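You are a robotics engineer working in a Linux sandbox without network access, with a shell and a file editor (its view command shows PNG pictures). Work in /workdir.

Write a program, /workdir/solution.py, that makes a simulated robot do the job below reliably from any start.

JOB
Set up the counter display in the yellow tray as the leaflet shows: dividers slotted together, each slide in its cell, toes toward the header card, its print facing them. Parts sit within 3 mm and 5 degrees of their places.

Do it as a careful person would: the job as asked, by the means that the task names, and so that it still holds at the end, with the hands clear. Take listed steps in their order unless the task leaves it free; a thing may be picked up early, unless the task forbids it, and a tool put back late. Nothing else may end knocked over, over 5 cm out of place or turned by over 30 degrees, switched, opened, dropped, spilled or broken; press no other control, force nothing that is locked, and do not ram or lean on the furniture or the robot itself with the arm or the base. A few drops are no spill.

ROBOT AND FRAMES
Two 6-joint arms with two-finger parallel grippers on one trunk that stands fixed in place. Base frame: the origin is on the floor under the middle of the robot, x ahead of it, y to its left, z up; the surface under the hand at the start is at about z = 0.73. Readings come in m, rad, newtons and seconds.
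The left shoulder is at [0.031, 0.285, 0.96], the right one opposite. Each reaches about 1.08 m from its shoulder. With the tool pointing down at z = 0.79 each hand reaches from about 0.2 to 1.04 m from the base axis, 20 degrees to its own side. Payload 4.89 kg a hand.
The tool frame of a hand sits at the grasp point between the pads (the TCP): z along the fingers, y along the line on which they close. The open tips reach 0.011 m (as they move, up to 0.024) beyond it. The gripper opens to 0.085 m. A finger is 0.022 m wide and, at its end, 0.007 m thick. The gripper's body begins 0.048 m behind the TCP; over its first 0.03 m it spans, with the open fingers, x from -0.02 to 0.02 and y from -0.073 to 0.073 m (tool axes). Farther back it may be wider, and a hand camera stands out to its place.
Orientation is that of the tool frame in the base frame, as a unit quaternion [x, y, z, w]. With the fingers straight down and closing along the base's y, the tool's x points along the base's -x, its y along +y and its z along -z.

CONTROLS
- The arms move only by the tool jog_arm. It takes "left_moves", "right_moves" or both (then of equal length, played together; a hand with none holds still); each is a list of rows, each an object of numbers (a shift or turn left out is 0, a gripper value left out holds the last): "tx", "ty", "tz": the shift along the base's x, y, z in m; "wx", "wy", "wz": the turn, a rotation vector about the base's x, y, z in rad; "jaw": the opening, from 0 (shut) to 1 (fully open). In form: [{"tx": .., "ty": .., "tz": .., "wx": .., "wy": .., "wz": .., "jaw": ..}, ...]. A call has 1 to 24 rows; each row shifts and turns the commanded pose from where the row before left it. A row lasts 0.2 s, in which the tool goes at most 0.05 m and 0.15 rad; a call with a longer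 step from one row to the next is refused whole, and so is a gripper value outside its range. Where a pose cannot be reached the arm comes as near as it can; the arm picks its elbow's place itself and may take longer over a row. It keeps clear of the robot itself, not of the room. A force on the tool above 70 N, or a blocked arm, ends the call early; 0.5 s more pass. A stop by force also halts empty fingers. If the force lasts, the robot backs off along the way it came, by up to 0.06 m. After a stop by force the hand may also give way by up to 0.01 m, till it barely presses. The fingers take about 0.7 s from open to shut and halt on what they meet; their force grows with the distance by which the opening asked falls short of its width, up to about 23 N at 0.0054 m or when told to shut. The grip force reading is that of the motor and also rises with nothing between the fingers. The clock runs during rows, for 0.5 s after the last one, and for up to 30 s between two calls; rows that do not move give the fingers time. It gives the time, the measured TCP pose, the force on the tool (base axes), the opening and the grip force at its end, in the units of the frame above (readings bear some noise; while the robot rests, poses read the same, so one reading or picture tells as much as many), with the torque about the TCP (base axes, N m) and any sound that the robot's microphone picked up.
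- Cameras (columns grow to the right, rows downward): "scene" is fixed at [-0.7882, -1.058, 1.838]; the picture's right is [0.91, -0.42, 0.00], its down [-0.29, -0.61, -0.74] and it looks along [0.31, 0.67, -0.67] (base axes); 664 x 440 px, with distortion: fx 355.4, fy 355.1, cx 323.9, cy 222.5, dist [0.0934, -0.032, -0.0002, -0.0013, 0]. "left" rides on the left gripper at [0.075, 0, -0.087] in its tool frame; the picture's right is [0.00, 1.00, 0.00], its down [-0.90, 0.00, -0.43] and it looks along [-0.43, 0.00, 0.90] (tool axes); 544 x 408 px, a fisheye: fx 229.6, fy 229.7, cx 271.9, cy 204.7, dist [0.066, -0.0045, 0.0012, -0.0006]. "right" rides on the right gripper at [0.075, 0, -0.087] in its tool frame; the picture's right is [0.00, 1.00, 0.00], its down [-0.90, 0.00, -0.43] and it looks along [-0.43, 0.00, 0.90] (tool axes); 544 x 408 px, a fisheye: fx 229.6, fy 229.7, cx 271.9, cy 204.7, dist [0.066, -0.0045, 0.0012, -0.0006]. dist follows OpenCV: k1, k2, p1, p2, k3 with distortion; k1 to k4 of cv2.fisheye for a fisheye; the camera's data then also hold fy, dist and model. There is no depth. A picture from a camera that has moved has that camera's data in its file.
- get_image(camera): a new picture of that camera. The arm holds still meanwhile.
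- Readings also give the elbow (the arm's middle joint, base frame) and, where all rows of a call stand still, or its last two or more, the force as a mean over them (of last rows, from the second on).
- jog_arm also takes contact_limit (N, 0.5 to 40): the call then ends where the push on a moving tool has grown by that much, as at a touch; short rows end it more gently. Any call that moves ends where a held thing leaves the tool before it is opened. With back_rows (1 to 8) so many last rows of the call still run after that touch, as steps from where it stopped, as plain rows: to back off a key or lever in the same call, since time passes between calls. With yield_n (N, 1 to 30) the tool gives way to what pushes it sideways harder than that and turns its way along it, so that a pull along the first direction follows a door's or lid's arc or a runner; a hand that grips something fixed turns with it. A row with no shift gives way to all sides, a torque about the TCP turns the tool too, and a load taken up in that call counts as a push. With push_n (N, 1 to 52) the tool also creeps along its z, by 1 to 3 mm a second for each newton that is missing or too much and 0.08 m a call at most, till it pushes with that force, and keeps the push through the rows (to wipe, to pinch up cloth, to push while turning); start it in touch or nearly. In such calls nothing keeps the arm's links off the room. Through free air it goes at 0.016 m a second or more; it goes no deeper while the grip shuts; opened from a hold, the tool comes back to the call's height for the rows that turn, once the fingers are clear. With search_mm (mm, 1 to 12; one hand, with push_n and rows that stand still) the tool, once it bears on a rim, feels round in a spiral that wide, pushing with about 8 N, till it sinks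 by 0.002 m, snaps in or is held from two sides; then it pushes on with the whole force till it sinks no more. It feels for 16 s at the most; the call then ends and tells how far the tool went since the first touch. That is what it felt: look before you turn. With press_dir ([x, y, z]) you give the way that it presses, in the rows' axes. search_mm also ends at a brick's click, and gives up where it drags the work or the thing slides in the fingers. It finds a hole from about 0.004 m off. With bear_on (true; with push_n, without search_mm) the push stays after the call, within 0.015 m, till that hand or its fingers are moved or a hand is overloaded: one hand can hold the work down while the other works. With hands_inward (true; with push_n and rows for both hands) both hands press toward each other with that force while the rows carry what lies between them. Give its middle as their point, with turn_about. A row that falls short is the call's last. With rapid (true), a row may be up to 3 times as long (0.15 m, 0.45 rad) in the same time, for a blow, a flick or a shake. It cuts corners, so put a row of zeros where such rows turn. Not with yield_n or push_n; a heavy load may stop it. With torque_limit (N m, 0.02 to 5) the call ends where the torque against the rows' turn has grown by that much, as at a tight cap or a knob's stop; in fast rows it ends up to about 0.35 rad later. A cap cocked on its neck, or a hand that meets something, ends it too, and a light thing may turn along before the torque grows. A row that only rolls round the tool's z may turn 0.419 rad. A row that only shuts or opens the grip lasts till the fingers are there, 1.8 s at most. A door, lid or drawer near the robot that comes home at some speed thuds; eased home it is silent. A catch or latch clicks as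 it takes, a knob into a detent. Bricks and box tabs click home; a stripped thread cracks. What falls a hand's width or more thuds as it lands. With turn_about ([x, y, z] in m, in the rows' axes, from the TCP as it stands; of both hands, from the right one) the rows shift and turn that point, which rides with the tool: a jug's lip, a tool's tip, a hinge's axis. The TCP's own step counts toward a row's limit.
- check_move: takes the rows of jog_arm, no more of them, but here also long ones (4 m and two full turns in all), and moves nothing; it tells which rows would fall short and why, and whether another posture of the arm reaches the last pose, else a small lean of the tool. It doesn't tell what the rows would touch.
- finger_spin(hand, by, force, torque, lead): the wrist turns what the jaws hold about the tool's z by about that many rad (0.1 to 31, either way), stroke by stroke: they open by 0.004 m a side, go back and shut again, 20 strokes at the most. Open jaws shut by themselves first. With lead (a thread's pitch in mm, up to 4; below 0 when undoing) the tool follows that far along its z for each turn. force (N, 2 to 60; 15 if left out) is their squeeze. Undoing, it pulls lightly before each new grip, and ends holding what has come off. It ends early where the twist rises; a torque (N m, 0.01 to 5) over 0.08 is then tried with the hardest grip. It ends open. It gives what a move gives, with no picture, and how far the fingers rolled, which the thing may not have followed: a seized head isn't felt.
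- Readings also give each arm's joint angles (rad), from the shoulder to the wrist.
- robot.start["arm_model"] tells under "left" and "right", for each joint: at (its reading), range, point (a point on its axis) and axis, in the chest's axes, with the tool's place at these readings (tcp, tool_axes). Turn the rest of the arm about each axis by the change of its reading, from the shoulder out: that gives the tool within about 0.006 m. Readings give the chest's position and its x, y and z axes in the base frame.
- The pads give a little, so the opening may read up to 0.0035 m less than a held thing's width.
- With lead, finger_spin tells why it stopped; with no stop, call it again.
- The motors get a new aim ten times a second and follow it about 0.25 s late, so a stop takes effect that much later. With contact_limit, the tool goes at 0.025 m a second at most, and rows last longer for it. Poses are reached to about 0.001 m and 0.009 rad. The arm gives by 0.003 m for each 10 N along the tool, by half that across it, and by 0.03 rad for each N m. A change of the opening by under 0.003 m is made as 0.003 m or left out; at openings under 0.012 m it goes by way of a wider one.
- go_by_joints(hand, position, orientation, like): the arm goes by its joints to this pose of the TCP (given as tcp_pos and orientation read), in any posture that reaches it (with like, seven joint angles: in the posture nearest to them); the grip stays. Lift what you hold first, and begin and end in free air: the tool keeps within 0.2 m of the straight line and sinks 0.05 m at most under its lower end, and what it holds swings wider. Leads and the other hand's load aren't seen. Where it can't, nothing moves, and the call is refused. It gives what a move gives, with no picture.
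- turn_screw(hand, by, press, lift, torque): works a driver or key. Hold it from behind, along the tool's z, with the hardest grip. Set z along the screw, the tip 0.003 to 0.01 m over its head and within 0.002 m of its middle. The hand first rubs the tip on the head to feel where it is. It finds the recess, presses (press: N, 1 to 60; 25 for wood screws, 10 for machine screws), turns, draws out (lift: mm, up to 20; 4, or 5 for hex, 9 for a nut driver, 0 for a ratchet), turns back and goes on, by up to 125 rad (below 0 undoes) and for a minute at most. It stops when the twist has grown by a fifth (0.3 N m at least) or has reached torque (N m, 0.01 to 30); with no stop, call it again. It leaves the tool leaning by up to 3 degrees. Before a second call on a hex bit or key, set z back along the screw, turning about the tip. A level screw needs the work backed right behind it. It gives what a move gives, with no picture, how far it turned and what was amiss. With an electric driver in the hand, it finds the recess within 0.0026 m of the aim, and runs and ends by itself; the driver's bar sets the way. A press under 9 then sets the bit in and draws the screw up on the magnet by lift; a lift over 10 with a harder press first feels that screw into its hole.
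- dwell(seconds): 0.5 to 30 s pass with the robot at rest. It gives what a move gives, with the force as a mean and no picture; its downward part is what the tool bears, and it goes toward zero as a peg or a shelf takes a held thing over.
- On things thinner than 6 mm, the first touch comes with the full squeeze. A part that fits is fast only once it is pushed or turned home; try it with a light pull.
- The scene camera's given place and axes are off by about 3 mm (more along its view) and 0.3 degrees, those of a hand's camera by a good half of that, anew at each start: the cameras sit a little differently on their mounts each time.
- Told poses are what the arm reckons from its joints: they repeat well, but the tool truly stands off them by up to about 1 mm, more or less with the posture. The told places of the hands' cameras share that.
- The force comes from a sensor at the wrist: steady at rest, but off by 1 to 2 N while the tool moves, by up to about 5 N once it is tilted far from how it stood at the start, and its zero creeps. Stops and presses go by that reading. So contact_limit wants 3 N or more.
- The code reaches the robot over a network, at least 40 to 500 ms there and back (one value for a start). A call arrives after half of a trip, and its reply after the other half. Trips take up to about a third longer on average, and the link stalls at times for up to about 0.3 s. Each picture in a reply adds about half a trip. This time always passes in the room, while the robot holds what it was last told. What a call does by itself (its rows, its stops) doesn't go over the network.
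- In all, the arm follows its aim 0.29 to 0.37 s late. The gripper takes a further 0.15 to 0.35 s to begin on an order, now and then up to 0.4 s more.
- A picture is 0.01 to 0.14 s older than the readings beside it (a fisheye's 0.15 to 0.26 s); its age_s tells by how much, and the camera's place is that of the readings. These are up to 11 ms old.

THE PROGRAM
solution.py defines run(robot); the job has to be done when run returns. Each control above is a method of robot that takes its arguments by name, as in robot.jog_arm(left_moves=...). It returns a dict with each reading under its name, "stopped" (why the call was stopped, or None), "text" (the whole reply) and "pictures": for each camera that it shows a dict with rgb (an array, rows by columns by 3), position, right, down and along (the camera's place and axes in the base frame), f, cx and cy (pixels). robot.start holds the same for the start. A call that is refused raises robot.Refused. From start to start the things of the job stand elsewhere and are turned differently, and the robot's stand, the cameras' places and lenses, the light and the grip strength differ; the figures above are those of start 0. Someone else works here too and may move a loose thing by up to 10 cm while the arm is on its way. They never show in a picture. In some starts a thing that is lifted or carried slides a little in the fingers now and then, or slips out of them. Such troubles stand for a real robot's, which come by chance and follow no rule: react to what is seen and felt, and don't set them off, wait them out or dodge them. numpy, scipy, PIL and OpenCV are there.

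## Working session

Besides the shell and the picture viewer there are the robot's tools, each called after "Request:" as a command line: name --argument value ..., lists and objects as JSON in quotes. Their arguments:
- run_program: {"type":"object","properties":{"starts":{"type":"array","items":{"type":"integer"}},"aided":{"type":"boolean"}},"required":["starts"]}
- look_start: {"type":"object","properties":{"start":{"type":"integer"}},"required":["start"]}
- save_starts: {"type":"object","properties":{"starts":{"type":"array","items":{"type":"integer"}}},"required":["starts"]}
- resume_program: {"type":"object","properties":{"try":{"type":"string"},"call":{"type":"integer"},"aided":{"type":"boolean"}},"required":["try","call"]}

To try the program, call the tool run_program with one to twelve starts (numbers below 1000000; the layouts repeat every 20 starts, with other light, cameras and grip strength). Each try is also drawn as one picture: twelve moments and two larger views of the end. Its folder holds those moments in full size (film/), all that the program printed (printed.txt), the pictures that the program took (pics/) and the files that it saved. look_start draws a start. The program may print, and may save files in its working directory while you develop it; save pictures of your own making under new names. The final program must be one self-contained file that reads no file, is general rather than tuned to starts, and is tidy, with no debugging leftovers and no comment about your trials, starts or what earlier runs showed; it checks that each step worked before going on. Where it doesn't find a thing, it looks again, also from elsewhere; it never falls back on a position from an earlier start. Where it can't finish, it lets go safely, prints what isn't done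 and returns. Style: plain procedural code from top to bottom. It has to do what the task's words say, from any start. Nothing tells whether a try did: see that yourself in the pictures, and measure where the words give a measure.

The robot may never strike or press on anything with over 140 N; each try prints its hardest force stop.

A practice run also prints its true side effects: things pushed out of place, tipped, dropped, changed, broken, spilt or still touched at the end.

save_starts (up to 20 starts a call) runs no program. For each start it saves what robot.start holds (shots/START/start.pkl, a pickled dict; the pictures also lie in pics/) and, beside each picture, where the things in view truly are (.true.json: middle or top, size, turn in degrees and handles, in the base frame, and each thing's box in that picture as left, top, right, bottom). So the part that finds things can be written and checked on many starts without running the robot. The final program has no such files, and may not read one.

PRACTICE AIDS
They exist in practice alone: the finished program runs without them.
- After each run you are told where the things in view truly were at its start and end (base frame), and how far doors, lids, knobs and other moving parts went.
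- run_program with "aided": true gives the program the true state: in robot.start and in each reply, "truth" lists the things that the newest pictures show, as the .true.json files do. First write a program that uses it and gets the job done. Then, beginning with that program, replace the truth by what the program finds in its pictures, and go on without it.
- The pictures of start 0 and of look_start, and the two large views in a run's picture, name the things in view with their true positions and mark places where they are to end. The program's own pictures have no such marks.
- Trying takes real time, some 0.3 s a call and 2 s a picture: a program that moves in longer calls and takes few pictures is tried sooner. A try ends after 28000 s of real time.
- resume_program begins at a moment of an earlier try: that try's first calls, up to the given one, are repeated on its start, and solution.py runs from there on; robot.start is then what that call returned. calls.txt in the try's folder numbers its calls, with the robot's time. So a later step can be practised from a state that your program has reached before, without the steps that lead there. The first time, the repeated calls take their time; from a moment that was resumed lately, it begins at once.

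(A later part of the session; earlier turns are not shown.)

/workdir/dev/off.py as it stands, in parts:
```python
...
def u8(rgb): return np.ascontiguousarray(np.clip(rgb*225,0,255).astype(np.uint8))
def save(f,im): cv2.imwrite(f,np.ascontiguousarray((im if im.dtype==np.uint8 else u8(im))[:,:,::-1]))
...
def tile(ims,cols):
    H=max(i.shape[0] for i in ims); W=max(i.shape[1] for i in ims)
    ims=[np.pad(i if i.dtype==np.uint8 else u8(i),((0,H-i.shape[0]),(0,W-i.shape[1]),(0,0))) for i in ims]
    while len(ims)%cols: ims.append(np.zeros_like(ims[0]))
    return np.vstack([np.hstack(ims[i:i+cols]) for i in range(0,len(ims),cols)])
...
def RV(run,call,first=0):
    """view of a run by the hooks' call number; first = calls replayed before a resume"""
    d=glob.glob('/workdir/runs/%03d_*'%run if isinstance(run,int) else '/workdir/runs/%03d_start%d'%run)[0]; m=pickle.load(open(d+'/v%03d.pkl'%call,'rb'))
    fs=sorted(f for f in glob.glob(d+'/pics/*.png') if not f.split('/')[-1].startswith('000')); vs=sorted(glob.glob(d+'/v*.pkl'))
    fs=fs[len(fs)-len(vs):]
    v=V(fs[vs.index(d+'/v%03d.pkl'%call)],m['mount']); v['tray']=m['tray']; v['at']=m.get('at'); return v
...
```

```bash
cd /workdir; cat src/e_arms.py src/f_tray.py src/i_run.py; cat dev/hooks.py; cat mk.sh
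```

```text
# ---------------------------------------------------------------- moving and looking
# The work's state w holds the robot, its newest readings and what has been found.

def note(w, reply):
    for hand in SIDE:
        w.at[hand] = pose(reply[hand + "_tcp_pos"])
        w.at[hand][:3, :3] = Rotation.from_quat(reply[hand + "_orientation"]).as_matrix()
        w.width[hand] = reply[hand + "_grip_width"]
        if w.holds[hand] and hand == w.hand:
            w.spot = w.at[hand] @ inverse(w.grip)
        w.holds[hand] = w.width[hand] > 0.001 and reply[hand + "_finger_force"] > 2


def jog(w, hand, steps, opening=None, **options):
    """Plays steps (shift and rotation vector) and lets the arm settle. Tells why it stopped early, if it did."""
    rows = [dict(zip(("tx", "ty", "tz", "wx", "wy", "wz"), map(float, step))) for step in steps]
    rows += [{"tz": 0.0} for _ in range(2)]
    if opening is not None:
        rows[0]["jaw"] = float(opening / JAW_SPAN)
    for first in range(0, len(rows), 24):
        reply = w.robot.jog_arm(**{hand + "_moves": rows[first:first + 24]}, **options)
        note(w, reply)
        if reply["stopped"]:
            return reply["stopped"]
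    return None


def heading(frame):
    """The yaw of a tool pose."""
    return np.degrees(np.arctan2(-frame[0, 1], frame[1, 1]))


def between(start, end, part):
    """A tool pose part of the way to another; the yaw never passes the wrist's dead end at 180 degrees."""
    spin = heading(end) - heading(start) if min(tilt_of(start), tilt_of(end)) > 110 else 0
    rest = Rotation.from_matrix((pose(yaw=-spin) @ end @ inverse(start))[:3, :3]).as_rotvec()
    frame = pose(yaw=spin * part) @ step_pose(np.r_[0, 0, 0, rest * part]) @ start
    frame[:3, 3] = start[:3, 3] + part * (end[:3, 3] - start[:3, 3])
    return frame


def steps_to(start, end, pace):
    """Even steps between two tool poses."""
    turn = np.radians(2 * gap(start, between(start, end, 0.5))[1])
    count = int(max(gap(start, end)[0] / pace, turn / min(0.13, pace * 5))) + 1
    frames = [between(start, end, part) for part in np.linspace(0, 1, count + 1)]
    return [np.r_[after[:3, 3] - before[:3, 3], Rotation.from_matrix((after @ inverse(before))[:3, :3]).as_rotvec()]
            for before, after in zip(frames, frames[1:])]


def move(w, hand, *targets, pace=0.04, opening=None, **options):
    """Moves the tool through these poses; it is a trouble if it does not get there."""
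    route = [w.at[hand], *targets]
    steps = [step for start, end in zip(route, route[1:]) for step in steps_to(start, end, pace)]
    stopped = jog(w, hand, steps, opening, **options)
    distance, angle = gap(w.at[hand], targets[-1])
    if stopped or distance > 0.005 or angle > 2:
        raise Trouble(f"the {hand} hand did not get to its place ({stopped or 'out of reach'})")


def feel(w, hand, target, force=4, pace=0.004):
    """Moves the tool gently toward a pose until it touches. Gives the distance that is left."""
    jog(w, hand, steps_to(w.at[hand], target, pace), contact_limit=force)
    return gap(w.at[hand], target)[0]


def set_jaws(w, hand, opening):
    jog(w, hand, [np.zeros(6)], opening)


def grasp(w, hand, opening, widths):
    """Shuts the fingers to this opening, and checks that they hold something within these widths."""
    before = w.width[hand]
    for _ in range(2):
        stopped = jog(w, hand, [np.zeros(6)], opening)
        if not stopped and w.holds[hand] and widths[0] < w.width[hand] < widths[1]:
            return
    set_jaws(w, hand, before)
    raise Trouble(f"the {hand} fingers did not get hold")


def let_go(w, hand, opening, lift=0.04):
    set_jaws(w, hand, opening)
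    move(w, hand, shifted(w.at[hand], lift * Z), pace=0.02)


def slack(hand, target):
    """How much farther the arm could stretch than it must for this tool pose."""
    wrist = target[:3, 3] - 0.242 * target[:3, 2] - (0.06, 0.42 * SIDE[hand], 0.96)
    azimuth = np.arctan2(wrist[1], wrist[0]) + SIDE[hand] * np.arcsin(0.127 / max(np.hypot(*wrist[:2]), 0.2))
    ahead = np.array([np.cos(azimuth), np.sin(azimuth), 0])
    link = np.cross(target[:3, 2], np.cross(Z, ahead))
    joint = wrist - 0.1 * link / np.linalg.norm(link)
    return 0.817 - np.hypot(joint @ ahead, joint[2])


def within_reach(hand, target):
    """The pose itself, or one nearer to the arm if it is too far away."""
    toward = np.array([0.06 - target[0, 3], 0.42 * SIDE[hand] - target[1, 3], 0])
    while slack(hand, target) < SPARE:
        target = shifted(target, 0.005 * toward / np.linalg.norm(toward))
    return target


def raised(frame, height):
    return shifted(frame, max(0, height - frame[2, 3]) * Z)


def travel(w, hand, target, height=TABLE + 0.19, **options):
    """Goes up to this height, across, and down to the target."""
    start, end = raised(w.at[hand], height), raised(target, height)
    parts = np.linspace(0, 1, 2 + int(abs(heading(end) - heading(start)) / 30))
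    clear = [raised(w.at[hand], min(height, w.at[hand][2, 3] + 0.06))]
    move(w, hand, *clear, *[within_reach(hand, between(start, end, part)) for part in parts], target, **options)


def park(w, hand):
    place = tool((0.45, 0.45 * SIDE[hand], TABLE + 0.27))
    if gap(w.at[hand], place)[0] > 0.01:
        travel(w, hand, place)


def camera_at(at, yaw=0.0, lean=0.0):
    """The tool pose that puts the hand's camera at this point."""
    return tool(at, yaw, lean) @ pose(-CAMERA)


def look(w, hand):
    return make_view(w.robot.get_image(camera=hand)["pictures"][hand], w.mount[hand])


def look_from(w, hand, target, height=TABLE + 0.19):
    travel(w, hand, within_reach(hand, target), height, opening=None if w.holds[hand] else JAW_SPAN)
    return look(w, hand)


def facing(frame):
    """The frame, turned half round if need be so that its x points away from the robot."""
    return frame if frame[0, 0] >= 0 else frame @ pose(yaw=180)


def camera_over(frame, at, yaw=0.0, lean=0.0):
    """As camera_at, but relative to a thing's frame as the robot faces it."""
    return facing(frame) @ camera_at(at, yaw, lean)


# ---------------------------------------------------------------- finding and shifting the tray

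def find_tray(w, hand):
    for x, y in ((0.6, 0.05), (0.7, 0.12), (0.55, -0.05)):
        tray = search_tray(look_from(w, hand, camera_at((x, y, TABLE + 0.4))))
        if tray is not None:
            w.tray = tray
            return
    raise Trouble("the tray was not found")


def see_tray(w, view):
    tray, share = fit_tray(view, w.tray)
    if share < 0.33:
        raise Trouble("the tray is not where it was")
    w.tray = tray


def look_at_tray(w):
    """Measures the tray from above with the left camera, and gives the picture."""
    park(w, "right")
    view = look_from(w, "left", camera_over(w.tray, (0, 0, 0.33), 0, -20))
    see_tray(w, view)
    return view


def calibrate(w, hand):
    """Finds how this hand's camera sits on its mount."""
    park(w, OTHER[hand])
    if w.tray is None:
        find_tray(w, hand)
    places = (((-0.03, 0, 0.30), 0, -10), ((0, -0.03, 0.29), 90, -10),
              ((-0.22, 0, 0.22), 0, 25), ((0, 0.03, 0.29), -90, -10))
    views = [look_from(w, hand, camera_over(w.tray, *place)) for place in places]
    mount, tray, share = fit_mount(views, w.tray)
    if share < 0.65:
        raise Trouble("the pictures of the tray do not agree")
    w.mount[hand], w.tray = mount, tray


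def shove_tray(w, distance):
    """Slides the tray away from the robot, or toward it, with two fingertips on its near wall."""
    inside = TRAY_X - WALL - (LINER if w.tray[0, 0] > 0 else 2 * LINER)
    touch = tool((0.011 - inside, 0, 0.031)) if distance < 0 else tool((-TRAY_X - 0.0147, 0, 0.031), lean=25)
    start = shifted(touch, -0.012 * np.sign(distance) * X)
    look_at_tray(w)
    front = facing(w.tray)
    travel(w, "left", front @ shifted(start, 0.035 * Z), pace=0.03)
    if feel(w, "left", front @ start) > 0.004:
        raise Trouble("the fingers met something beside the tray's wall")
    feel(w, "left", front @ shifted(touch, distance * X), 12, 0.003)
    w.tray = shifted(w.tray, front[:3, 0] * (front[:3, 0] @ (w.at["left"] - front @ touch)[:3, 3]))
    w.shoved += distance
    clear = shifted(w.at["left"], front[:3, 0] * -0.008 * np.sign(distance))
    move(w, "left", clear, shifted(clear, 0.04 * Z), pace=0.01)
    look_at_tray(w)


def all_in_reach(tray):
    header = tray @ HEADER_PLACE
    cells = [tray @ cell_of(colour, foot) for colour in HUES for foot in SIDE]
    return header_grip([header]) is not None and slide_grip(cells) is not None


def draw_tray_near(w):
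    """Draws the tray toward the robot if an arm would not reach all its places."""
    for _ in range(3):
        toward = -facing(w.tray)[:3, 0]
        pulls = [pull for pull in np.arange(0, 0.13, 0.003)
                 if all_in_reach(shifted(w.tray, (pull - 0.006) * toward))]
        if not pulls:
            break
        if pulls[0] == 0:
            return
        shove_tray(w, -pulls[0] - 0.006)
    raise Trouble("the tray is out of reach")


def put_tray_back(w):
    if w.shoved < -0.02:
        shove_tray(w, -w.shoved)


# ---------------------------------------------------------------- the job

def check_display(w):
    """Looks at the whole display once more."""
    view = look_at_tray(w)
    for colour, foot in w.done:
        slide, share = fit_slide(view, w.tray @ cell_of(colour, foot), colour, (3, 2, 2))
        if share < 0.4 or gap(slide, w.tray @ cell_of(colour, foot))[0] > 0.004:
            raise Trouble(f"the {colour} {foot} slide is not seen in its place")


def set_down(w, hand):
    """Lowers what a hand holds until it rests on something, and lets go."""
    feel(w, hand, shifted(w.at[hand], (TABLE + 0.025 - w.at[hand][2, 3]) * Z), 3)
    let_go(w, hand, w.width[hand] + 0.026)


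def start_afresh(w):
    """Draws both hands back and finds the tray again."""
    if w.slide and w.holds[w.hand]:
        set_down(w, w.hand)
    if w.card and w.holds["right"]:
        w.hand, w.grip = "right", inverse(w.spot) @ w.at["right"]
        return let_go(w, "left", JAW_SPAN, 0.06)
    for hand in ("right", "left"):
        park(w, hand)
    hand = "right" if w.holds["left"] else "left"
    find_tray(w, hand)
    park(w, hand)


def persist(w, step, *arguments):
    for tries_left in reversed(range(TRIES)):
        try:
            if tries_left < TRIES - 1:
                start_afresh(w)
            return step(w, *arguments)
        except (Trouble, w.robot.Refused) as trouble:
            if not tries_left:
                raise
            print(f"Trying again: {trouble}.")


def clear_hands(w):
    """Leaves anything that is still held on the tray, and draws the hands back."""
    for hand in sorted(("right", "left"), key=w.holds.get):
        try:
            if w.holds[hand]:
                travel(w, hand, shifted(w.at[hand], w.tray[:3, 3] + 0.22 * Z - w.at[hand][:3, 3]))
                set_down(w, hand)
            park(w, hand)
        except (Trouble, w.robot.Refused) as trouble:
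            print(f"The {hand} hand is not clear: {trouble}.")


def run(robot):
    w = SimpleNamespace(
        robot=robot, at={}, width={}, holds=dict.fromkeys(SIDE, False),     # the newest readings
        mount={hand: np.zeros(6) for hand in SIDE},                         # errors of the cameras' mounts
        tray=None, shoved=0.0, stand=None, slots=list(STAND_SLOTS),         # slots that still hold a divider
        card=None, slide=None,                                              # the thing in work
        hand="right", grip=np.eye(4), spot=None,                            # how it is held, and where it was last
        missed=[], cards=[], done=[])                                       # failed grips; the cards and slides set
    note(w, robot.start)
    steps = [(f"calibrating the {hand} camera", calibrate, hand) for hand in ("right", "left")]
    steps += [("bringing the tray within reach", draw_tray_near),
              ("the cross divider", set_card, "cross", pose((CROSS_X, 0, FLOOR), 90))]
    steps += [("a long divider", set_card, "long", pose((CROSS_X, y, FLOOR))) for y in (-CELL_Y, 0, CELL_Y)]
    steps += [("keeping the tray within reach", draw_tray_near)]
    steps += [(f"a slide ({colour})", set_slide, colour) for colour in HUES for _ in SIDE]
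    steps += [("checking the slides", check_slides), ("the header card", set_card, "header", HEADER_PLACE),
              ("putting the tray back", put_tray_back), ("the last check", check_display)]
    for number, (_, *step) in enumerate(steps):
        try:
            persist(w, *step)
        except (Trouble, robot.Refused) as trouble:
            print(f"Stopped: {trouble}. Not done: {', '.join(name for name, *_ in steps[number:])}.")
            break
    clear_hands(w)


# ======== development hooks (never part of the final program)
import pickle as _pk, sys as _sys, time as _time
np.set_printoptions(precision=4, suppress=True, linewidth=200)
_S = {"n": 0, "t": 0, "truth": [], "calls": 0, "w": None, "log": None, "known": []}
def _log(text):
    _S["log"].write('%3d %4.0f %s\n' % (_S["calls"], _S["t"], text)); _S["log"].flush()
_print = print
def print(*a):
    _log('PRINT ' + ' '.join(map(str, a))); _print(_S["calls"], *a)
def _ps(f):
    e = Rotation.from_matrix(f[:3, :3]).as_euler('ZYX', degrees=True)
    return '[%.1f %.1f %.1f] y%.1f p%.1f r%.1f' % (*(f[:3, 3] * 1000), *e)
def _pt(f):
    return '[%.1f %.1f %.1f] h%.1f' % (*(f[:3, 3] * 1000), heading(f))
def _who(k=2):
    f = _sys._getframe(k); names = []
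    while f is not None and f.f_code.co_name not in ('run', 'persist', 'work'):
        if not f.f_code.co_name.startswith(('_', '<')) and f.f_code.co_name not in ('move', 'move_card', 'look_from', 'fit_slide'): names.append(f.f_code.co_name)
        f = f.f_back
    return names
class _Robot:
    def __init__(s, r): s.r = r; s.start = r.start; s.Refused = r.Refused
    def __getattr__(s, name):
        def call(**kw):
            _S["calls"] += 1
            out = getattr(s.r, name)(**kw)
            _S["t"] = out.get("time", _S["t"]); _S["truth"] = out.get("truth", _S["truth"])
            if name == 'jog_arm':
                _S["last"] = out
                for line in out["text"].split('\n'):
                    if any(k in line.lower() for k in ('sound', 'heard', 'thud', 'click')): _log('SOUND ' + line[:200])
            return out
        return call
def _wrap(name, show):
    inner = globals()[name]
    def _outer(*a, **k):
        out = inner(*a, **k); text = show(out, *a, **k)
        if text: _log('%s: %s' % ('<'.join(_who()[:2]), text))
        return out
    globals()[name] = _outer
def _jog(out, w, hand, steps, opening=None, **k):
    _S["w"] = w; L = _S["last"]
    return '%s %s F%s w%.1f g%.1f %s' % (hand[0], _pt(w.at[hand]), L[hand + '_contact_force'], w.width[hand] * 1000, L[hand + '_finger_force'], ('STOP ' + out[:110]) if out else '')
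def _look(out, w, hand):
    _pk.dump({"mount": w.mount[hand], "tray": w.tray, "at": dict(w.at)}, open('v%03d.pkl' % _S["calls"], 'wb')); _S["n"] += 1
    new = [t for t in _S["truth"] if not any(t['name'] == k['name'] and np.linalg.norm(np.subtract(t['centre'], k['centre'])) < 0.0025 and abs(wrapped(t['yaw'] - k['yaw'])) < 2 for k in _S["known"])]
    _S["known"] += new
    return 'LOOK %s ' % hand + ' '.join('%s%s y%g t%g' % (t['name'][:7], t['centre'], t['yaw'], t['tilt']) for t in new)
def _fit(out, views, frame, model, spread, reaches=None):
    who = _who(3)
    if any(n.startswith('search') or n == 'fit_tray' for n in who): return None
    return 'fit %s sh%.2f' % (_ps(out[0]), out[1]) + (' intray %s' % _ps(inverse(_S["tray"]) @ out[0]) if "tray" in _S and 'see_stand' not in who else '')
def _tray(out, *a, **k):
    if any(n.startswith('search') for n in _who(3)): return None
    _S["tray"] = out[0]
    return 'tray %s sh%.2f' % (_ps(out[0]), out[1])
_wrap('jog', _jog); _wrap('look', _look); _wrap('fit_pose', _fit); _wrap('fit_tray', _tray)
_wrap('fit_mount', lambda out, *a: 'mount %s tray %s sh%.2f' % (out[0] * 1000, _ps(out[1]), out[2]))
for _n in ('search_tray', 'search_stand'): _wrap(_n, lambda out, *a: 'found ' + (_ps(out) if out is not None else 'None'))
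_wrap('search_slides', lambda out, v, c: c + ' ' + ' | '.join(map(_ps, out)))
_wrap('word_scores', lambda out, *a: 'WORD L%.2f R%.2f' % (out['left'], out['right']))
_wrap('seated', lambda out, *a: 'SEATED %s' % out)
_move = move
def move(w, hand, *t, **k):
    try: return _move(w, hand, *t, **k)
    except Trouble:
        _log('MOVE FAILED %s %s wanted %s slack %.3f %s' % (hand, _pt(w.at[hand]), _pt(t[-1]), slack(hand, t[-1]), _S["last"]["text"][:260].replace('\n', ' '))); raise
_persist = persist
_S["step"] = -1
def persist(w, step, *a):
    _S["step"] += 1
    if "_RESUME" in globals():
        n, f = _RESUME
        if _S["step"] < n: return
        if _S["step"] == n:
            vars(w).update(_pk.load(open(f, 'rb'))); note(w, w.robot.start)
            if "_patch" in globals(): _patch(w)
    _pk.dump({k: v for k, v in vars(w).items() if k != 'robot'}, open('w%03d.pkl' % _S["calls"], 'wb'))
    _log('=== %d %s %s' % (_S["step"], step.__name__, a))
    return _persist(w, step, *a)
_run = run
def run(robot):
    t = _time.time(); _S["log"] = open('log.txt', 'w')
    try: (globals().get('_resume') or _run)(_Robot(robot))
    finally: print('END real %.0f s, sim %.0f s, calls %d, looks %d' % (_time.time() - t, _S["t"], _S["calls"], _S["n"]))
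_wrap('search_stray', lambda out, *a: 'STRAY ' + (_ps(out) if out is not None else 'None'))
_wrap('search_card', lambda out, v, k, *a: 'CARD ' + (_ps(out @ pose(HIGH[k] / 2 * Z)) if out is not None else 'None'))
_wrap('see_card', lambda out, w: 'GRIP %s intray %s' % (_ps(w.grip), _ps(inverse(w.tray) @ w.at["left"] @ inverse(w.grip))))
_wrap('right_way_up', lambda out, views, k, c: 'WAYUP kept %s %.3f %.3f' % (out is c, *[np.mean([upside_evidence(v, k, x) for v in views]) for x in (c, c @ pose(HIGH[k] * Z, roll=180))]))
#!/bin/bash
# mk.sh final | mk.sh [extra dev file]
cd /workdir
if [ "$1" = final ]; then cat src/*.py > solution.py; else cat src/*.py dev/hooks.py $1 > solution.py; fi
python3 -c "import ast;ast.parse(open('solution.py').read())"; python3 -m pyflakes solution.py 2>/dev/null | head
```

```bash
cd /workdir; cat dev/lg.sh; cat dev/laystat.py; ls runs | tail -40; python3 dev/laystat.py '013_*' '020_*'
```

```text
#!/bin/bash
# lg.sh run from to : compact log
awk -v a=$2 -v b=$3 '$1>=a && $1<=b' /workdir/runs/$1*/log.txt | grep -v "search_card\|<park\|find_tray<\|travel<find_\|MOVE FAILED" | sed 's/stopped in row/row/; s/(left hand): //; s/the force on the tool changed.*/force/; s/; the commanded.*//; s/<[a-z_]*:/:/; s/ r-\?0.0\b//g; s/ p-\?0.0\b//g' | cut -c1-${4:-190}
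import re,sys,glob,numpy as np
for pat in sys.argv[1:]:
  allerr=[]
  for d in sorted(glob.glob('/workdir/runs/'+pat)):
    L=open(d+'/log.txt').read().split('\n'); first=False; errs=[]; re_=0; loose=0; n=0; rise=[]
    for i,l in enumerate(L):
        if '=== ' in l: first='set_slide' in l
        if 'take_slide<settle_slide' in l: re_+=1
        if 'see_slide' in l and ' fit ' in l:
            if 'see_slide' in L[i-1] and ' fit ' in L[i-1]: loose+=1
            else: n+=1
        m=re.search(r'settle_slide.*fit .*intray \[(\S+) (\S+) \S+\] y(\S+)',l)
        if m and first:
            x,y,a=map(float,m.groups()); ex=x-(71 if x>0 else -75); ey=y-min((-100.5,-33.5,33.5,100.5),key=lambda c:abs(c-y))
            errs.append((ex,ey,a)); first=False
    allerr+=errs
    print(d[-12:],'regrips',re_,'loose %d/%d'%(loose,n),' '.join('(%.1f %.1f %.1f)'%e for e in errs))
  e=np.array(allerr); print('mean',e.mean(0).round(2),'sd',e.std(0).round(2))
002_start1
003_start0
004_start0
005_start0
006_start0
007_start0
008_start0
009_start0
010_start0
011_start13
011_start17
011_start9
012_start13
012_start17
012_start2
012_start9
013_start101
013_start103
013_start104
013_start105
013_start106
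013_start107
014_start104
015_start106
016_start103
017_start108
018_start105
019_start105
020_start205
020_start208
020_start209
020_start210
020_start211
020_start213
013_start101 regrips 0 loose 0/16 (0.3 -0.7 -0.3) (1.1 -0.3 -0.8) (1.2 -0.3 -0.5) (1.2 -0.5 -0.8) (0.7 0.9 0.2) (0.5 1.4 -1.0) (-0.3 0.0 -1.4) (0.2 0.9 0.1)
013_start103 regrips 0 loose 0/16 (0.5 -0.9 -0.7) (1.0 -0.1 -0.4) (1.1 0.2 -0.9) (0.5 -0.6 -0.4) (0.0 -0.5 -0.8) (0.4 0.9 -0.9) (0.5 -0.5 -0.1) (0.7 0.2 -1.5)
013_start104 regrips 4 loose 2/17 (-1.0 -0.3 -0.2) (2.2 -0.2 -1.1) (-0.5 -0.3 -1.0) (-0.8 0.4 -0.6) (-0.7 0.0 -1.1) (-0.1 -0.1 -0.4) (-0.2 -0.3 -0.1) (2.3 0.5 -1.4)
013_start105 regrips 0 loose 0/0 
013_start106 regrips 1 loose 3/17 (-0.2 -0.5 -0.3) (0.8 -0.1 -1.1) (-0.1 -0.6 -0.5) (0.3 -0.8 -0.6) (-0.9 -0.5 -1.5) (-0.7 -0.1 -0.2) (-0.1 -0.2 -0.6) (3.3 -0.5 -0.5)
013_start107 regrips 0 loose 0/16 (-0.6 -0.3 -0.8) (0.3 -0.1 -0.8) (-0.2 0.1 -0.7) (0.8 -0.4 -0.1) (-0.7 0.1 -1.1) (-0.1 0.2 -0.6) (-0.6 -0.4 -0.2) (-0.5 -0.6 -1.2)
mean [ 0.29 -0.12 -0.67] sd [0.91 0.5  0.43]
020_start205 regrips 9 loose 12/25 (-0.4 0.3 0.8) (-0.3 0.4 1.4) (1.4 1.5 0.8) (-0.7 0.8 0.9) (-0.5 0.1 1.3) (1.6 -2.2 1.1) (-0.9 0.6 0.5) (0.4 0.5 0.4)
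020_start208 regrips 6 loose 10/22 (0.0 -0.7 0.2) (1.6 -0.4 -3.5) (2.0 0.4 -1.8) (-0.6 -0.3 -0.4) (-0.4 -1.1 -1.2) (-0.3 -0.2 -0.5) (-0.6 -0.4 0.1) (3.2 -0.5 -1.4)
020_start209 regrips 1 loose 3/17 (0.4 -0.1 -0.8) (-0.6 -0.7 -0.9) (0.0 0.2 -0.9) (-0.7 -0.4 -1.2) (-0.5 -0.8 -0.7) (-0.2 0.2 -0.7) (-1.1 -0.3 -1.1) (1.9 -0.4 -1.2)
020_start210 regrips 0 loose 0/16 (-0.1 -0.4 -1.2) (0.9 -0.9 -1.2) (0.1 0.2 -0.5) (0.3 -0.2 -1.0) (-0.1 -1.1 -0.9) (-0.4 0.0 -1.0) (-0.1 -0.3 -0.5) (0.4 -0.3 -0.9)
020_start211 regrips 3 loose 5/19 (0.0 -1.0 -0.3) (2.7 -0.7 -0.7) (-0.7 -0.8 -0.4) (-0.6 -0.2 -0.3) (0.1 -0.2 -0.8) (-2.7 0.0 -0.6) (-0.4 -0.3 0.0) (2.2 -1.9 -0.6)
020_start213 regrips 5 loose 13/29 (2.1 -1.2 0.9) (1.5 -0.7 2.1) (-0.8 0.3 0.1) (2.9 1.4 0.4) (-1.5 -0.5 0.5) (1.8 0.4 -1.1) (-0.3 0.0 0.4) (2.0 0.3 2.8)
mean [ 0.29 -0.24 -0.28] sd [1.24 0.69 1.06]
```

```bash
cd /workdir; grep -n "=== " runs/020_start205/log.txt; dev/lg.sh 020_start205 262 330 200
```

```text
1:  0    0 === 0 calibrate ('right',)
15: 11   25 === 1 calibrate ('left',)
26: 20   52 === 2 draw_tray_near ()
37: 28   75 === 3 set_card ('cross', array([[ 0.   , -1.   ,  0.   , -0.002],
75: 53  137 === 4 set_card ('long', array([[ 1.   ,  0.   ,  0.   , -0.002],
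112: 78  198 === 5 set_card ('long', array([[ 1.   ,  0.   ,  0.   , -0.002],
152:105  261 === 6 set_card ('long', array([[ 1.   ,  0.   ,  0.   , -0.002],
192:132  323 === 7 draw_tray_near ()
193:132  323 === 8 set_slide ('blue',)
221:152  368 === 9 set_slide ('blue',)
252:174  417 === 10 set_slide ('pink',)
318:220  504 === 11 set_slide ('pink',)
351:245  564 === 12 set_slide ('orange',)
379:265  611 === 13 set_slide ('orange',)
477:338  797 === 14 set_slide ('green',)
507:359  844 === 15 set_slide ('green',)
537:380  891 === 16 check_slides ()
682:475 1069 === 17 set_card ('header', array([[ 0.    ,  1.    ,  0.    ,  0.1485],
723:506 1144 === 18 put_tray_back ()
734:514 1167 === 19 check_display ()
262  607 set_jaws: r [761.1 51.3 779.0] h-84.6 F[-0.7, 0.4, -0.4] w62.0 g0.1 
263  609 let_go: r [761.0 51.1 818.9] h-84.6 F[-0.7, 0.4, -1.4] w62.0 g0.1 
264  611 travel: r [776.5 26.0 812.9] h-87.0 F[-0.3, 1.0, -0.7] w85.0 g0.0 
265  611 look_down_on: LOOK right 
265  611 see_tray: tray [693.6 153.8 730.0] y-176.9 sh0.91
265  611 settle_slide: fit [774.4 57.4 734.0] y-175.6 sh0.84 intray [-75.5 100.6 4.0] y1.3
265  611 === 13 set_slide ('orange',)
267  616 find_slide: LOOK right 
267  616 find_slide: orange 
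270  625 find_slide: LOOK right 
270  625 find_slide: orange [773.4 59.4 730.0] y-175.1 | [817.4 -45.2 730.0] y-5.2
271  628 travel: r [806.7 -21.5 809.6] h85.0 F[0.1, -0.5, -0.1] w85.0 g0.1 
272  628 look_down_on: LOOK right 
272  628 read_slide: fit [815.8 -46.2 730.0] y-6.8 sh0.86 intray [-111.2 206.3 0.0] y170.0
272  628 read_slide: WORD L0.26 R0.77
273  630 take_slide: r [830.1 -45.6 804.2] h83.1 F[0.3, -0.1, 0.0] w65.9 g0.0 
274  633 feel: r [829.2 -46.2 773.2] h83.1 F[0.3, -0.2, 0.2] w65.9 g0.1 
275  635 grasp: r [830.2 -46.1 777.0] h83.2 F[1.1, -0.6, 5.0] w32.0 g12.8 
276  637 travel: r [826.9 -41.1 834.9] h77.6 F[0.3, -0.7, -0.3] w28.1 g0.1 STOP row 4 (right hand): the held thing left the tool
276  637 PRINT Trying again: the right hand did not get to its place (row 4 (right hand): the held thing left the tool
282  658 find_stray: LOOK right 
284  664 find_stray: LOOK right 
286  669 find_stray: LOOK right 
286  669 find_stray: STRAY [796.7 -44.9 729.2] y-4.4 p2.1 r-0.6
289  681 find_slide: LOOK right 
289  681 find_slide: orange 
292  691 find_slide: LOOK right 
292  691 find_slide: orange [773.5 59.3 730.0] y-175.1 | [796.8 -44.4 730.0] y-3.7
293  694 travel: r [798.8 -14.1 809.9] h86.7 F[0.4, -0.5, 0.3] w85.0 g0.1 
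294  694 look_down_on: LOOK right orange [0.731, -0.06, 0.752] y-96 t0
294  694 read_slide: fit [796.8 -44.4 730.0] y-3.7 sh0.00 intray [-92.3 203.5 0.0] y173.2
294  694 PRINT Trying again: the orange slide is not where it was.
300  714 find_stray: LOOK right 
302  719 find_stray: LOOK right 
304  725 find_stray: LOOK right 
304  725 find_stray: STRAY [729.8 -59.4 729.7] y-5.9 p2.2 r0.3
307  736 find_slide: LOOK right 
307  736 find_slide: orange 
310  746 find_slide: LOOK right 
310  746 find_slide: orange [773.6 59.0 730.0] y-175.4 | [729.9 -60.0 730.0] y-5.7
311  749 travel: r [732.8 -29.0 809.4] h84.1 F[0.1, -0.7, 0.5] w85.0 g0.0 
312  749 look_down_on: LOOK right 
312  749 read_slide: fit [729.5 -60.1 730.0] y-6.6 sh0.85 intray [-24.2 215.5 0.0] y170.3
312  749 read_slide: WORD L0.27 R0.72
313  751 take_slide: r [742.9 -57.8 806.0] h83.3 F[-0.2, 0.2, 0.3] w66.3 g0.0 
314  754 feel: r [743.1 -58.7 773.3] h83.3 F[0.2, -0.6, 0.2] w66.3 g0.1 
315  757 grasp: r [743.3 -58.6 775.3] h83.3 F[-0.6, -1.1, 4.4] w32.0 g13.3 
317  765 travel: r [757.4 118.8 837.9] h-86.8 F[-0.8, -0.2, -1.1] w32.0 g12.0 
318  765 see_slide: LOOK right orange [0.771, 0.123, 0.816] y93 t3
318  765 see_tray: tray [693.5 154.1 730.0] y-177.0 sh0.78
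318  765 see_slide: fit [770.9 124.5 794.8] y-176.9 p0.2 r0.7 sh0.50 intray [-75.7 33.7 64.8] y0.0 p0.2 r0.7
318  765 see_slide: fit [773.0 125.0 795.0] y-177.2 p-1.0 r-3.0 sh0.88 intray [-77.8 33.3 65.0] y-0.2 p-1.0 r-3.0
319  767 carry_slide: r [753.1 121.0 818.6] h-86.8 F[-0.8, 0.5, -0.9] w32.0 g12.6 
320  770 feel: r [754.1 120.9 781.1] h-86.3 F[-0.2, 0.4, 0.1] w32.0 g12.7 STOP row 12 (right hand): force
321  770 see_slide: LOOK right orange [0.768, 0.124, 0.76] y94 t5
321  770 see_tray: tray [694.0 154.1 730.0] y-176.9 sh0.91
321  770 see_slide: fit [770.6 124.3 738.5] y-176.7 p0.1 r0.2 sh0.90 intray [-75.0 33.8 8.5] y0.3 p0.1 r0.2
322  772 feel: r [754.0 120.7 781.0] h-86.3 F[-0.4, 0.1, 0.1] w32.0 g13.3 STOP row 3 (right hand): force
323  774 set_jaws: r [754.1 120.9 781.1] h-86.3 F[-0.2, 0.2, -0.4] w62.0 g0.1 
324  776 let_go: r [754.1 120.9 821.0] h-86.3 F[-0.8, 0.0, -1.1] w62.0 g0.0 
325  778 travel: r [772.5 93.5 813.7] h-87.0 F[-0.7, 0.1, 0.0] w85.0 g0.1 
326  778 look_down_on: LOOK right orange [0.768, 0.125, 0.756] y94 t0
326  778 see_tray: tray [693.7 153.7 730.0] y-176.9 sh0.83
326  778 settle_slide: fit [768.7 126.4 734.0] y-175.9 sh0.90 intray [-73.4 31.3 4.0] y1.1
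327  780 take_slide: r [755.4 122.1 809.4] h-86.0 F[-0.4, 0.4, -0.8] w65.9 g0.0 
328  783 feel: r [755.6 121.8 777.7] h-85.6 F[-0.8, 0.5, 0.0] w65.9 g0.1 
329  785 grasp: r [755.1 121.5 779.5] h-85.6 F[-1.8, -0.6, 2.7] w32.0 g13.9 
330  786 feel: r [757.3 121.2 779.3] h-87.0 F[-2.3, 0.3, 2.0] w32.0 g12.0 
```

```bash
cd /workdir; cat dev/off.py; ls runs/020_start205 | head -30; ls runs/020_start205/pics | head; grep -c . runs/020_start205/log.txt
```

```text
import sys,glob,json,pickle,os,numpy as np,cv2
exec(''.join(open(f).read() for f in sorted(glob.glob('/workdir/src/*.py'))))
def lp(f):
    if f.endswith('.pkl'): return list(pickle.load(open(f,'rb'))['pictures'].values())[0]
    d=json.load(open(f[:-4]+'.json')); d['rgb']=cv2.imread(f)[:,:,::-1].copy(); return d
def V(f,m=np.zeros(6)): return make_view(lp(f),np.array(m))
def shot(s,h): return make_view(pickle.load(open(f'/workdir/shots/{s}/start.pkl','rb'))['pictures'][h],np.zeros(6))
def truth(s):
    T={}
    for c in ('scene','left','right'):
        for t in json.load(open(f'/workdir/shots/{s%20}/pics/000_{c}.true.json'))['things']:
            T[(t['name'],tuple(t['centre']))]=t
    return list(T.values())
def u8(rgb): return np.ascontiguousarray(np.clip(rgb*225,0,255).astype(np.uint8))
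def save(f,im): cv2.imwrite(f,np.ascontiguousarray((im if im.dtype==np.uint8 else u8(im))[:,:,::-1]))
def ps(f): 
    e=Rotation.from_matrix(f[:3,:3]).as_euler('ZYX',degrees=True)
    return '[%.1f %.1f %.1f] y%.2f p%.2f r%.2f'%(*(f[:3,3]*1000),*e)
def overlay(view,items,sc=3,reach=2):
    im=cv2.resize(u8(view['rgb']),None,fx=sc,fy=sc,interpolation=cv2.INTER_CUBIC)
    for frame,model in items:
        if callable(model): model=model(view,frame)
        q,n,c,s=find_edges(view,frame,model,reach); p=project(view,placed(frame,model[:,0]))
        ok=(np.abs(np.sum((p-q)*n,1))<1)&(c>0.025)
        for a,o,ss in zip(p,ok,s):
            if np.abs(a).max()<2000: cv2.circle(im,tuple(int(round(((x+0.5)*sc-0.5)*16)) for x in a),18,(0,160,0) if o else (255,0,0) if ss else (0,0,255),-1,cv2.LINE_AA,4)
    return im
def tile(ims,cols):
    H=max(i.shape[0] for i in ims); W=max(i.shape[1] for i in ims)
    ims=[np.pad(i if i.dtype==np.uint8 else u8(i),((0,H-i.shape[0]),(0,W-i.shape[1]),(0,0))) for i in ims]
    while len(ims)%cols: ims.append(np.zeros_like(ims[0]))
    return np.vstack([np.hstack(ims[i:i+cols]) for i in range(0,len(ims),cols)])
np.set_printoptions(precision=4,suppress=True,linewidth=170)
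def RV(run,call,first=0):
    """view of a run by the hooks' call number; first = calls replayed before a resume"""
    d=glob.glob('/workdir/runs/%03d_*'%run if isinstance(run,int) else '/workdir/runs/%03d_start%d'%run)[0]; m=pickle.load(open(d+'/v%03d.pkl'%call,'rb'))
    fs=sorted(f for f in glob.glob(d+'/pics/*.png') if not f.split('/')[-1].startswith('000')); vs=sorted(glob.glob(d+'/v*.pkl'))
    fs=fs[len(fs)-len(vs):]
    v=V(fs[vs.index(d+'/v%03d.pkl'%call)],m['mount']); v['tray']=m['tray']; v['at']=m.get('at'); return v
def zoom(v,P,half=(90,60),sc=4):
    q=project(v,P).astype(int); im=np.pad(u8(v['rgb']),((200,200),(200,200),(0,0)))
    return cv2.resize(im[q[1]+200-half[1]:q[1]+200+half[1],q[0]+200-half[0]:q[0]+200+half[0]],None,fx=sc,fy=sc,interpolation=cv2.INTER_CUBIC)
calls.txt
film
film.png
log.txt
pics
printed.txt
solution.py
v003.pkl
v005.pkl
v007.pkl
v009.pkl
v011.pkl
v014.pkl
v016.pkl
v018.pkl
v020.pkl
v022.pkl
v028.pkl
v030.pkl
v032.pkl
v034.pkl
v041.pkl
v043.pkl
v052.pkl
v056.pkl
v058.pkl
v060.pkl
v067.pkl
v069.pkl
v077.pkl
000_left.json
000_left.png
000_right.json
000_right.png
000_scene.json
000_scene.png
004_right.json
004_right.png
006_right.json
006_right.png
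747
```

```bash
cd /workdir; for r in 013_start101 013_start103 013_start104 013_start106 013_start107 020_start205 020_start208 020_start209 020_start210 020_start211 020_start213; do echo $r; grep -E "grasp<take_slide" runs/$r/log.txt | sed 's/.*F\[/F[/' | tr '\n' ' ' | cut -c1-420; echo; done
```

```text
013_start101

013_start103

013_start104

013_start106

013_start107

020_start205
F[1.1, 0.1, 3.8] w32.4 g13.5  F[0.3, -0.5, 3.2] w32.0 g13.5  F[1.4, -0.1, 3.3] w32.0 g12.9  F[-2.1, -0.1, 3.1] w32.0 g14.3  F[-2.2, -0.3, 3.0] w32.4 g13.7  F[1.0, 0.9, 3.6] w32.4 g14.0  F[-0.1, -0.3, 3.4] w32.0 g13.5  F[1.1, -0.6, 5.0] w32.0 g12.8  F[-0.6, -1.1, 4.4] w32.0 g13.3  F[-1.8, -0.6, 2.7] w32.0 g13.9  F[-0.5, -0.9, 4.8] w32.0 g12.4  F[1.4, -0.9, 4.7] w32.0 g13.5  F[-1.6, -0.4, 2.7] w32.0 g13.6  F[-2.7, -0.1

020_start208
F[-2.0, -0.1, 3.4] w31.4 g14.7  F[-1.1, -0.7, 2.1] w31.4 g14.7  F[1.5, -0.8, 3.8] w31.7 g14.3  F[-2.1, -1.0, 3.3] w31.4 g15.2  F[-0.2, -1.0, 3.3] w31.4 g14.8  F[0.6, -0.4, 5.2] w31.4 g14.0  F[-0.3, -1.0, 2.2] w31.4 g14.7  F[-0.8, -1.3, 2.6] w31.4 g14.7  F[-0.3, -1.2, 5.0] w31.4 g14.9  F[0.9, -1.2, 6.0] w31.4 g15.5  F[-2.1, -0.8, 4.6] w31.7 g15.3  F[0.1, -0.5, 3.4] w31.7 g15.0  F[0.2, -1.5, 4.8] w31.7 g15.2  F[0.2, -1

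020_start209
F[0.0, -1.3, 3.6] w31.3 g15.7  F[-0.5, 0.1, 2.0] w31.3 g14.9  F[-0.6, -0.7, 5.8] w31.3 g15.2  F[-0.2, -0.5, 2.5] w31.3 g15.1  F[-1.0, -1.7, 6.4] w31.6 g15.1  F[0.8, 0.6, 3.4] w31.3 g15.0  F[-0.7, 1.4, 5.7] w31.3 g14.2  F[0.5, 0.1, 2.6] w31.3 g15.2  F[0.2, -0.2, 1.9] w31.3 g14.3  

020_start210
F[-0.8, 1.9, 1.8] w32.0 g11.4  F[0.6, 1.1, 0.8] w32.4 g12.5  F[0.2, -1.5, 3.5] w32.0 g11.4  F[-1.3, 1.2, 1.3] w32.0 g14.5  F[0.9, -1.4, 4.2] w31.6 g11.8  F[-0.9, 1.4, 1.5] w32.0 g11.5  F[-0.6, 1.3, 1.3] w32.4 g12.6  F[-0.8, 1.5, 1.9] w32.0 g11.6  

020_start211
F[-0.5, 1.3, 4.2] w32.8 g12.8  F[-0.4, -0.2, 3.8] w32.0 g13.1  F[0.9, 0.6, 3.6] w32.0 g13.0  F[0.0, -0.5, 5.1] w32.0 g13.1  F[-1.2, -0.8, 6.2] w32.4 g14.2  F[-0.4, 0.3, 3.8] w32.0 g13.2  F[-0.3, 1.1, 4.2] w32.0 g13.1  F[0.0, 1.0, 4.0] w32.0 g13.5  F[-0.6, 1.1, 4.4] w32.4 g12.0  F[-0.5, 0.8, 3.9] w31.6 g13.6  F[-0.1, 1.3, 4.1] w31.6 g13.4  

020_start213
F[0.2, -0.7, 3.7] w31.6 g15.7  F[-0.2, 0.3, 1.6] w31.2 g15.4  F[-1.5, 0.3, 3.5] w31.2 g15.4  F[-0.1, -0.4, 4.0] w31.6 g15.5  F[-1.0, 0.5, 2.6] w31.2 g15.6  F[0.1, 0.5, 2.7] w31.2 g15.7  F[-0.6, 1.7, 2.4] w31.2 g16.2  F[0.6, 1.1, 4.8] w30.8 g13.3  F[-0.5, 0.8, 2.6] w32.4 g18.8  F[0.4, 0.7, 2.9] w31.2 g15.3  F[-1.1, 1.2, 4.4] w31.2 g15.9  F[0.6, -0.8, 3.7] w31.2 g15.8  F[0.1, 0.7, 2.5] w31.2 g14.9  F[-0.2, -1.0, 1.5] w
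```

```bash
cd /workdir; for r in 013_start101 013_start103 013_start104 013_start106 013_start107; do echo $r; grep -E "<take_slide" runs/$r/log.txt | grep -v "^.*feel\|travel" | sed 's/.*F\[/F[/' | tr '\n' ' ' | cut -c1-520; echo; done; sed -n '/=== 8 /,/=== 10 /p' runs/013_start101/log.txt | cut -c1-170
```

```text
013_start101
F[1.3, -0.5, 2.9] w36.0 g6.3  F[-1.3, -0.4, 3.5] w36.0 g7.2  F[-1.3, -0.4, 2.6] w36.0 g5.4  F[-0.4, -0.7, 1.0] w36.0 g7.6  F[-0.3, 0.2, 3.2] w36.4 g7.3  F[0.7, -0.1, 1.0] w36.4 g6.8  F[-1.0, -0.2, 3.1] w36.0 g7.7  F[-0.8, -0.1, 3.3] w36.4 g6.8  F[-1.0, -0.1, 3.1] w36.0 g6.6  

013_start103
F[-0.4, -1.1, 0.7] w36.4 g6.8  F[-1.8, 0.0, 1.6] w35.6 g6.9  F[-0.9, -0.2, 0.4] w36.4 g6.0  F[0.0, -1.0, 2.1] w36.7 g7.1  F[-1.1, -0.4, 2.8] w36.4 g7.4  F[0.8, -0.8, 1.5] w36.7 g7.2  F[-0.4, -0.9, 1.9] w37.3 g7.5  F[0.7, -0.8, 1.5] w36.7 g7.7  

013_start104
F[-0.6, 0.5, 1.4] w35.9 g5.3  F[-1.1, 0.3, -1.5] w36.6 g0.6  F[-0.9, -0.1, -1.2] w65.9 g0.1  F[-1.0, 0.9, 2.5] w35.2 g6.8  F[-0.1, -0.3, -0.7] w38.1 g0.1  F[-0.4, 0.1, -0.8] w66.2 g0.1  F[-0.6, -0.2, 2.2] w35.2 g6.9  F[0.0, 0.0, -0.8] w35.2 g7.3  F[-0.6, 0.2, 3.5] w31.4 g26.0  F[0.9, -1.1, 1.8] w35.2 g7.9  F[-0.8, 0.2, 1.8] w35.5 g6.2  F[-0.9, 0.2, 1.9] w35.5 g6.7  F[-0.6, -0.2, 2.8] w35.2 g7.5  F[-0.6, -0.5, -0.7] w36.6 g16.0  F[-0.5, -0.4, -0.8] w43.7 g0.7 STOP stopped in row 3 (right hand): the held thing left t

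013_start106
F[-0.2, -1.2, 0.0] w36.4 g6.2  F[0.2, -0.9, -0.2] w36.4 g6.2  F[-0.4, 0.6, 2.9] w36.9 g6.6  F[0.3, -1.3, 2.1] w36.9 g7.0  F[0.3, -0.9, 1.4] w36.9 g7.0  F[-0.4, -1.1, 2.2] w36.9 g5.9  F[-0.1, -0.9, -0.9] w34.1 g0.2  F[-0.4, -0.8, -0.7] w66.0 g0.0  F[0.6, -1.5, 1.7] w36.9 g7.2  F[0.8, -1.0, 1.6] w36.9 g7.2  F[1.3, -1.2, 1.3] w36.4 g6.3  

013_start107
F[-1.0, 0.7, 3.5] w35.7 g7.3  F[-0.5, 1.3, 3.8] w35.7 g7.3  F[-0.7, -1.2, 2.6] w35.7 g7.4  F[-0.7, 1.1, 3.5] w36.0 g7.6  F[-0.5, 1.7, 3.0] w35.7 g3.8  F[0.6, 1.2, 2.7] w36.0 g7.4  F[-1.2, 1.2, 3.3] w36.0 g6.8  F[-0.6, 1.5, 3.7] w35.7 g7.4  

115  272 === 8 set_slide ('blue',)
116  276 travel<park: l [450.5 449.7 1000.4] h0.1 F[-0.5, -0.9, 0.4] w14.0 g0.1 
117  281 travel<find_slide: r [682.2 -538.3 936.6] h-90.7 F[-1.0, -0.5, 0.4] w85.3 g0.1 
118  281 find_slide<take_from_table: LOOK right 
118  281 find_slide<take_from_table: blue [577.0 -317.5 730.0] y-3.2 p0.0 r0.0
119  285 travel<look_down_on: r [575.7 -348.0 809.0] h-93.4 F[-0.1, -0.2, 0.1] w85.3 g0.0 
120  285 look_down_on<read_slide: LOOK right 
120  285 read_slide<take_from_table: fit [577.3 -317.7 730.0] y-2.7 p0.0 r0.0 sh0.98 intray [-88.9 -373.4 0.0] y-1.8 p0.0 r0.0
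120  285 read_slide<take_from_table: WORD L0.29 R0.79
121  287 take_slide<take_from_table: r [591.0 -322.1 805.9] h-92.6 F[-0.2, -0.8, 0.5] w65.9 g0.1 
122  290 feel<take_slide: r [590.8 -322.3 773.4] h-92.5 F[-0.7, -0.3, 0.1] w65.9 g0.2 
123  293 set_jaws<take_slide: r [590.5 -322.8 774.6] h-92.7 F[1.3, -0.5, 2.9] w36.0 g6.3 
124  298 travel<carry_slide: r [757.3 82.4 838.3] h-91.3 F[-0.6, -0.7, -0.9] w36.0 g6.1 
125  298 see_slide<carry_slide: LOOK right blue sl[0.744, 0.087, 0.816] y-91 t1
125  298 see_tray<see_slide: tray [672.3 54.1 730.0] y-0.8 p0.0 r0.0 sh1.00
125  298 see_slide<carry_slide: fit [743.8 87.7 793.8] y-0.5 p0.5 r0.4 sh0.81 intray [71.0 34.7 63.8] y0.3 p0.5 r0.4
126  300 carry_slide<set_slide: r [757.1 81.3 821.4] h-91.3 F[0.1, -0.1, 0.2] w36.0 g5.9 
127  304 feel<lay_slide: r [757.2 81.4 781.2] h-91.8 F[-0.4, -0.4, 0.0] w36.0 g5.7 
128  304 see_slide<lay_slide: LOOK right blue sl[0.744, 0.086, 0.759] y-92 t1
128  304 see_tray<see_slide: tray [672.5 54.0 730.0] y-0.8 p0.0 r0.0 sh0.98
128  304 see_slide<lay_slide: fit [744.1 86.1 736.4] y-0.7 p0.1 r-0.3 sh0.91 intray [71.2 33.1 6.4] y0.1 p0.1 r-0.3
129  305 feel<lay_slide: r [756.7 81.6 779.6] h-91.8 F[0.0, 0.4, -0.1] w36.0 g6.1 
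130  307 set_jaws<let_go: r [756.7 81.6 779.5] h-91.8 F[-0.6, 0.2, 0.2] w62.3 g0.0 
131  309 let_go<lay_slide: r [756.9 82.6 819.6] h-91.8 F[-0.3, -0.7, -0.3] w62.3 g0.1 
132  311 travel<look_down_on: r [743.3 54.7 813.6] h-90.8 F[-0.6, 0.0, 0.6] w85.3 g0.1 
133  311 look_down_on<settle_slide: LOOK right blue sl[0.743, 0.086, 0.756] y-92 t0
133  311 see_tray<settle_slide: tray [672.4 54.1 730.0] y-0.8 p0.0 r0.0 sh0.97
133  311 settle_slide<set_slide: fit [744.2 85.9 734.0] y-1.1 p0.0 r0.0 sh1.00 intray [71.3 32.8 4.0] y-0.3 p0.0 r0.0
133  311 === 9 set_slide ('blue',)
134  317 travel<find_slide: r [683.3 -536.2 936.2] h-90.8 F[-0.7, 0.2, 0.2] w85.3 g0.0 
135  317 find_slide<take_from_table: LOOK right 
135  317 find_slide<take_from_table: blue [804.2 -243.2 730.0] y171.6 p0.0 r0.0
137  324 travel<look_down_on: r [807.9 -212.1 810.2] h81.7 F[-0.2, 0.0, 0.5] w85.3 g0.0 
138  324 look_down_on<read_slide: LOOK right 
138  324 read_slide<take_from_table: fit [804.9 -241.3 730.0] y171.9 p0.0 r0.0 sh0.25 intray [136.9 -293.5 0.0] y172.7 p0.0 r0.0
138  324 PRINT Trying again: the blue slide is not where it was.
139  330 travel<park: r [450.5 -449.3 1000.3] h0.0 F[0.0, -0.2, 0.4] w85.3 g0.0 
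140  335 travel<find_tray: l [674.7 50.1 1043.3] h0.2 F[-0.6, -0.5, 0.2] w85.0 g0.1 
141  335 find_tray<start_afresh: LOOK left 
141  335 find_tray<start_afresh: found [670.8 52.9 730.0] y-0.9 p0.0 r0.0
142  339 travel<park: l [450.6 449.7 1000.2] h0.1 F[-0.2, -1.4, 0.4] w85.0 g0.1 
143  344 travel<find_slide: r [682.1 -538.2 936.6] h-91.0 F[-0.9, -0.1, 0.2] w85.3 g0.0 
144  344 find_slide<take_from_table: LOOK right 
144  344 find_slide<take_from_table: blue 
146  353 travel<find_slide: r [719.2 -98.3 936.8] h88.8 F[-0.3, -0.2, 0.6] w85.3 g0.1 
147  353 find_slide<take_from_table: LOOK right 
147  353 find_slide<take_from_table: blue [805.8 -241.7 730.0] y-5.5 p0.0 r0.0 | [745.7 90.4 730.0] y-2.7 p0.0 r0.0
149  362 travel<look_down_on: r [803.0 -271.9 809.9] h-95.1 F[-0.9, -0.8, 0.3] w85.3 g0.1 
150  362 look_down_on<read_slide: LOOK right 
150  362 read_slide<take_from_table: fit [805.2 -242.0 730.0] y-5.7 p0.0 r0.0 sh0.98 intray [137.2 -294.1 0.0] y-4.9 p0.0 r0.0
150  362 read_slide<take_from_table: WORD L0.87 R0.49
151  364 take_slide<take_from_table: r [818.0 -247.1 804.6] h-95.6 F[-0.7, -0.6, 0.9] w66.2 g0.0 
152  367 feel<take_slide: r [818.0 -246.4 774.2] h-96.0 F[-0.7, -0.3, 0.9] w66.2 g0.0 
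153  369 set_jaws<take_slide: r [818.5 -246.2 774.9] h-96.0 F[-1.3, -0.4, 3.5] w36.0 g7.2 
154  374 travel<carry_slide: r [756.6 148.8 838.8] h-90.6 F[-0.2, -0.9, -0.7] w35.6 g6.1 
155  374 see_slide<carry_slide: LOOK right blue sl[0.743, 0.153, 0.816] y-91 t1
155  374 see_tray<see_slide: tray [672.1 54.0 730.0] y-0.9 p0.0 r0.0 sh1.00
155  374 see_slide<carry_slide: fit [743.0 153.5 795.1] y-0.5 p0.1 r-0.7 sh0.81 intray [69.3 100.6 65.1] y0.4 p0.1 r-0.7
156  376 carry_slide<set_slide: r [758.4 148.0 819.7] h-91.0 F[-0.4, -0.1, 0.4] w35.6 g6.1 
157  380 feel<lay_slide: r [758.5 148.2 780.2] h-91.0 F[-0.4, -0.5, 0.4] w35.6 g6.4 
158  380 see_slide<lay_slide: LOOK right blue sl[0.745, 0.152, 0.757] y-91 t1
158  380 see_tray<see_slide: tray [672.8 54.1 730.0] y-0.8 p0.0 r0.0 sh1.00
158  380 see_slide<lay_slide: fit [745.0 152.8 736.0] y-1.0 p-0.2 r0.0 sh0.94 intray [70.9 99.7 6.0] y-0.2 p-0.2 r0.0
159  381 feel<lay_slide: r [758.3 148.8 779.8] h-91.0 F[-0.3, -0.6, 0.3] w35.6 g5.6 
160  383 set_jaws<let_go: r [758.4 148.6 779.7] h-91.1 F[-0.1, -0.9, 0.3] w62.3 g0.1 
161  385 let_go<lay_slide: r [758.5 148.4 819.9] h-91.1 F[-0.2, -0.5, -0.2] w62.3 g0.1 
162  387 travel<look_down_on: r [744.3 122.8 813.5] h-90.5 F[0.3, -0.3, 0.7] w85.3 g0.1 
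163  387 look_down_on<settle_slide: LOOK right 
163  387 see_tray<settle_slide: tray [672.4 54.1 730.0] y-0.8 p0.0 r0.0 sh0.95
163  387 settle_slide<set_slide: fit [745.9 153.3 734.0] y-1.6 p0.0 r0.0 sh0.97 intray [72.1 100.2 4.0] y-0.8 p0.0 r0.0
163  387 === 10 set_slide ('pink',)
```

```bash
cd /workdir; cat > /tmp/a.py <<'E'
exec(open('/workdir/dev/off.py').read())
ims=[]
for call in (318,321):
    v=RV((20,205),call)
    ims.append(cv2.resize(u8(v['rgb'])[60:400,100:440],None,fx=2.5,fy=2.5,interpolation=cv2.INTER_CUBIC))
save('/tmp/z.png',tile(ims,2))
E
python3 /tmp/a.py
```

```text
(no output)
```

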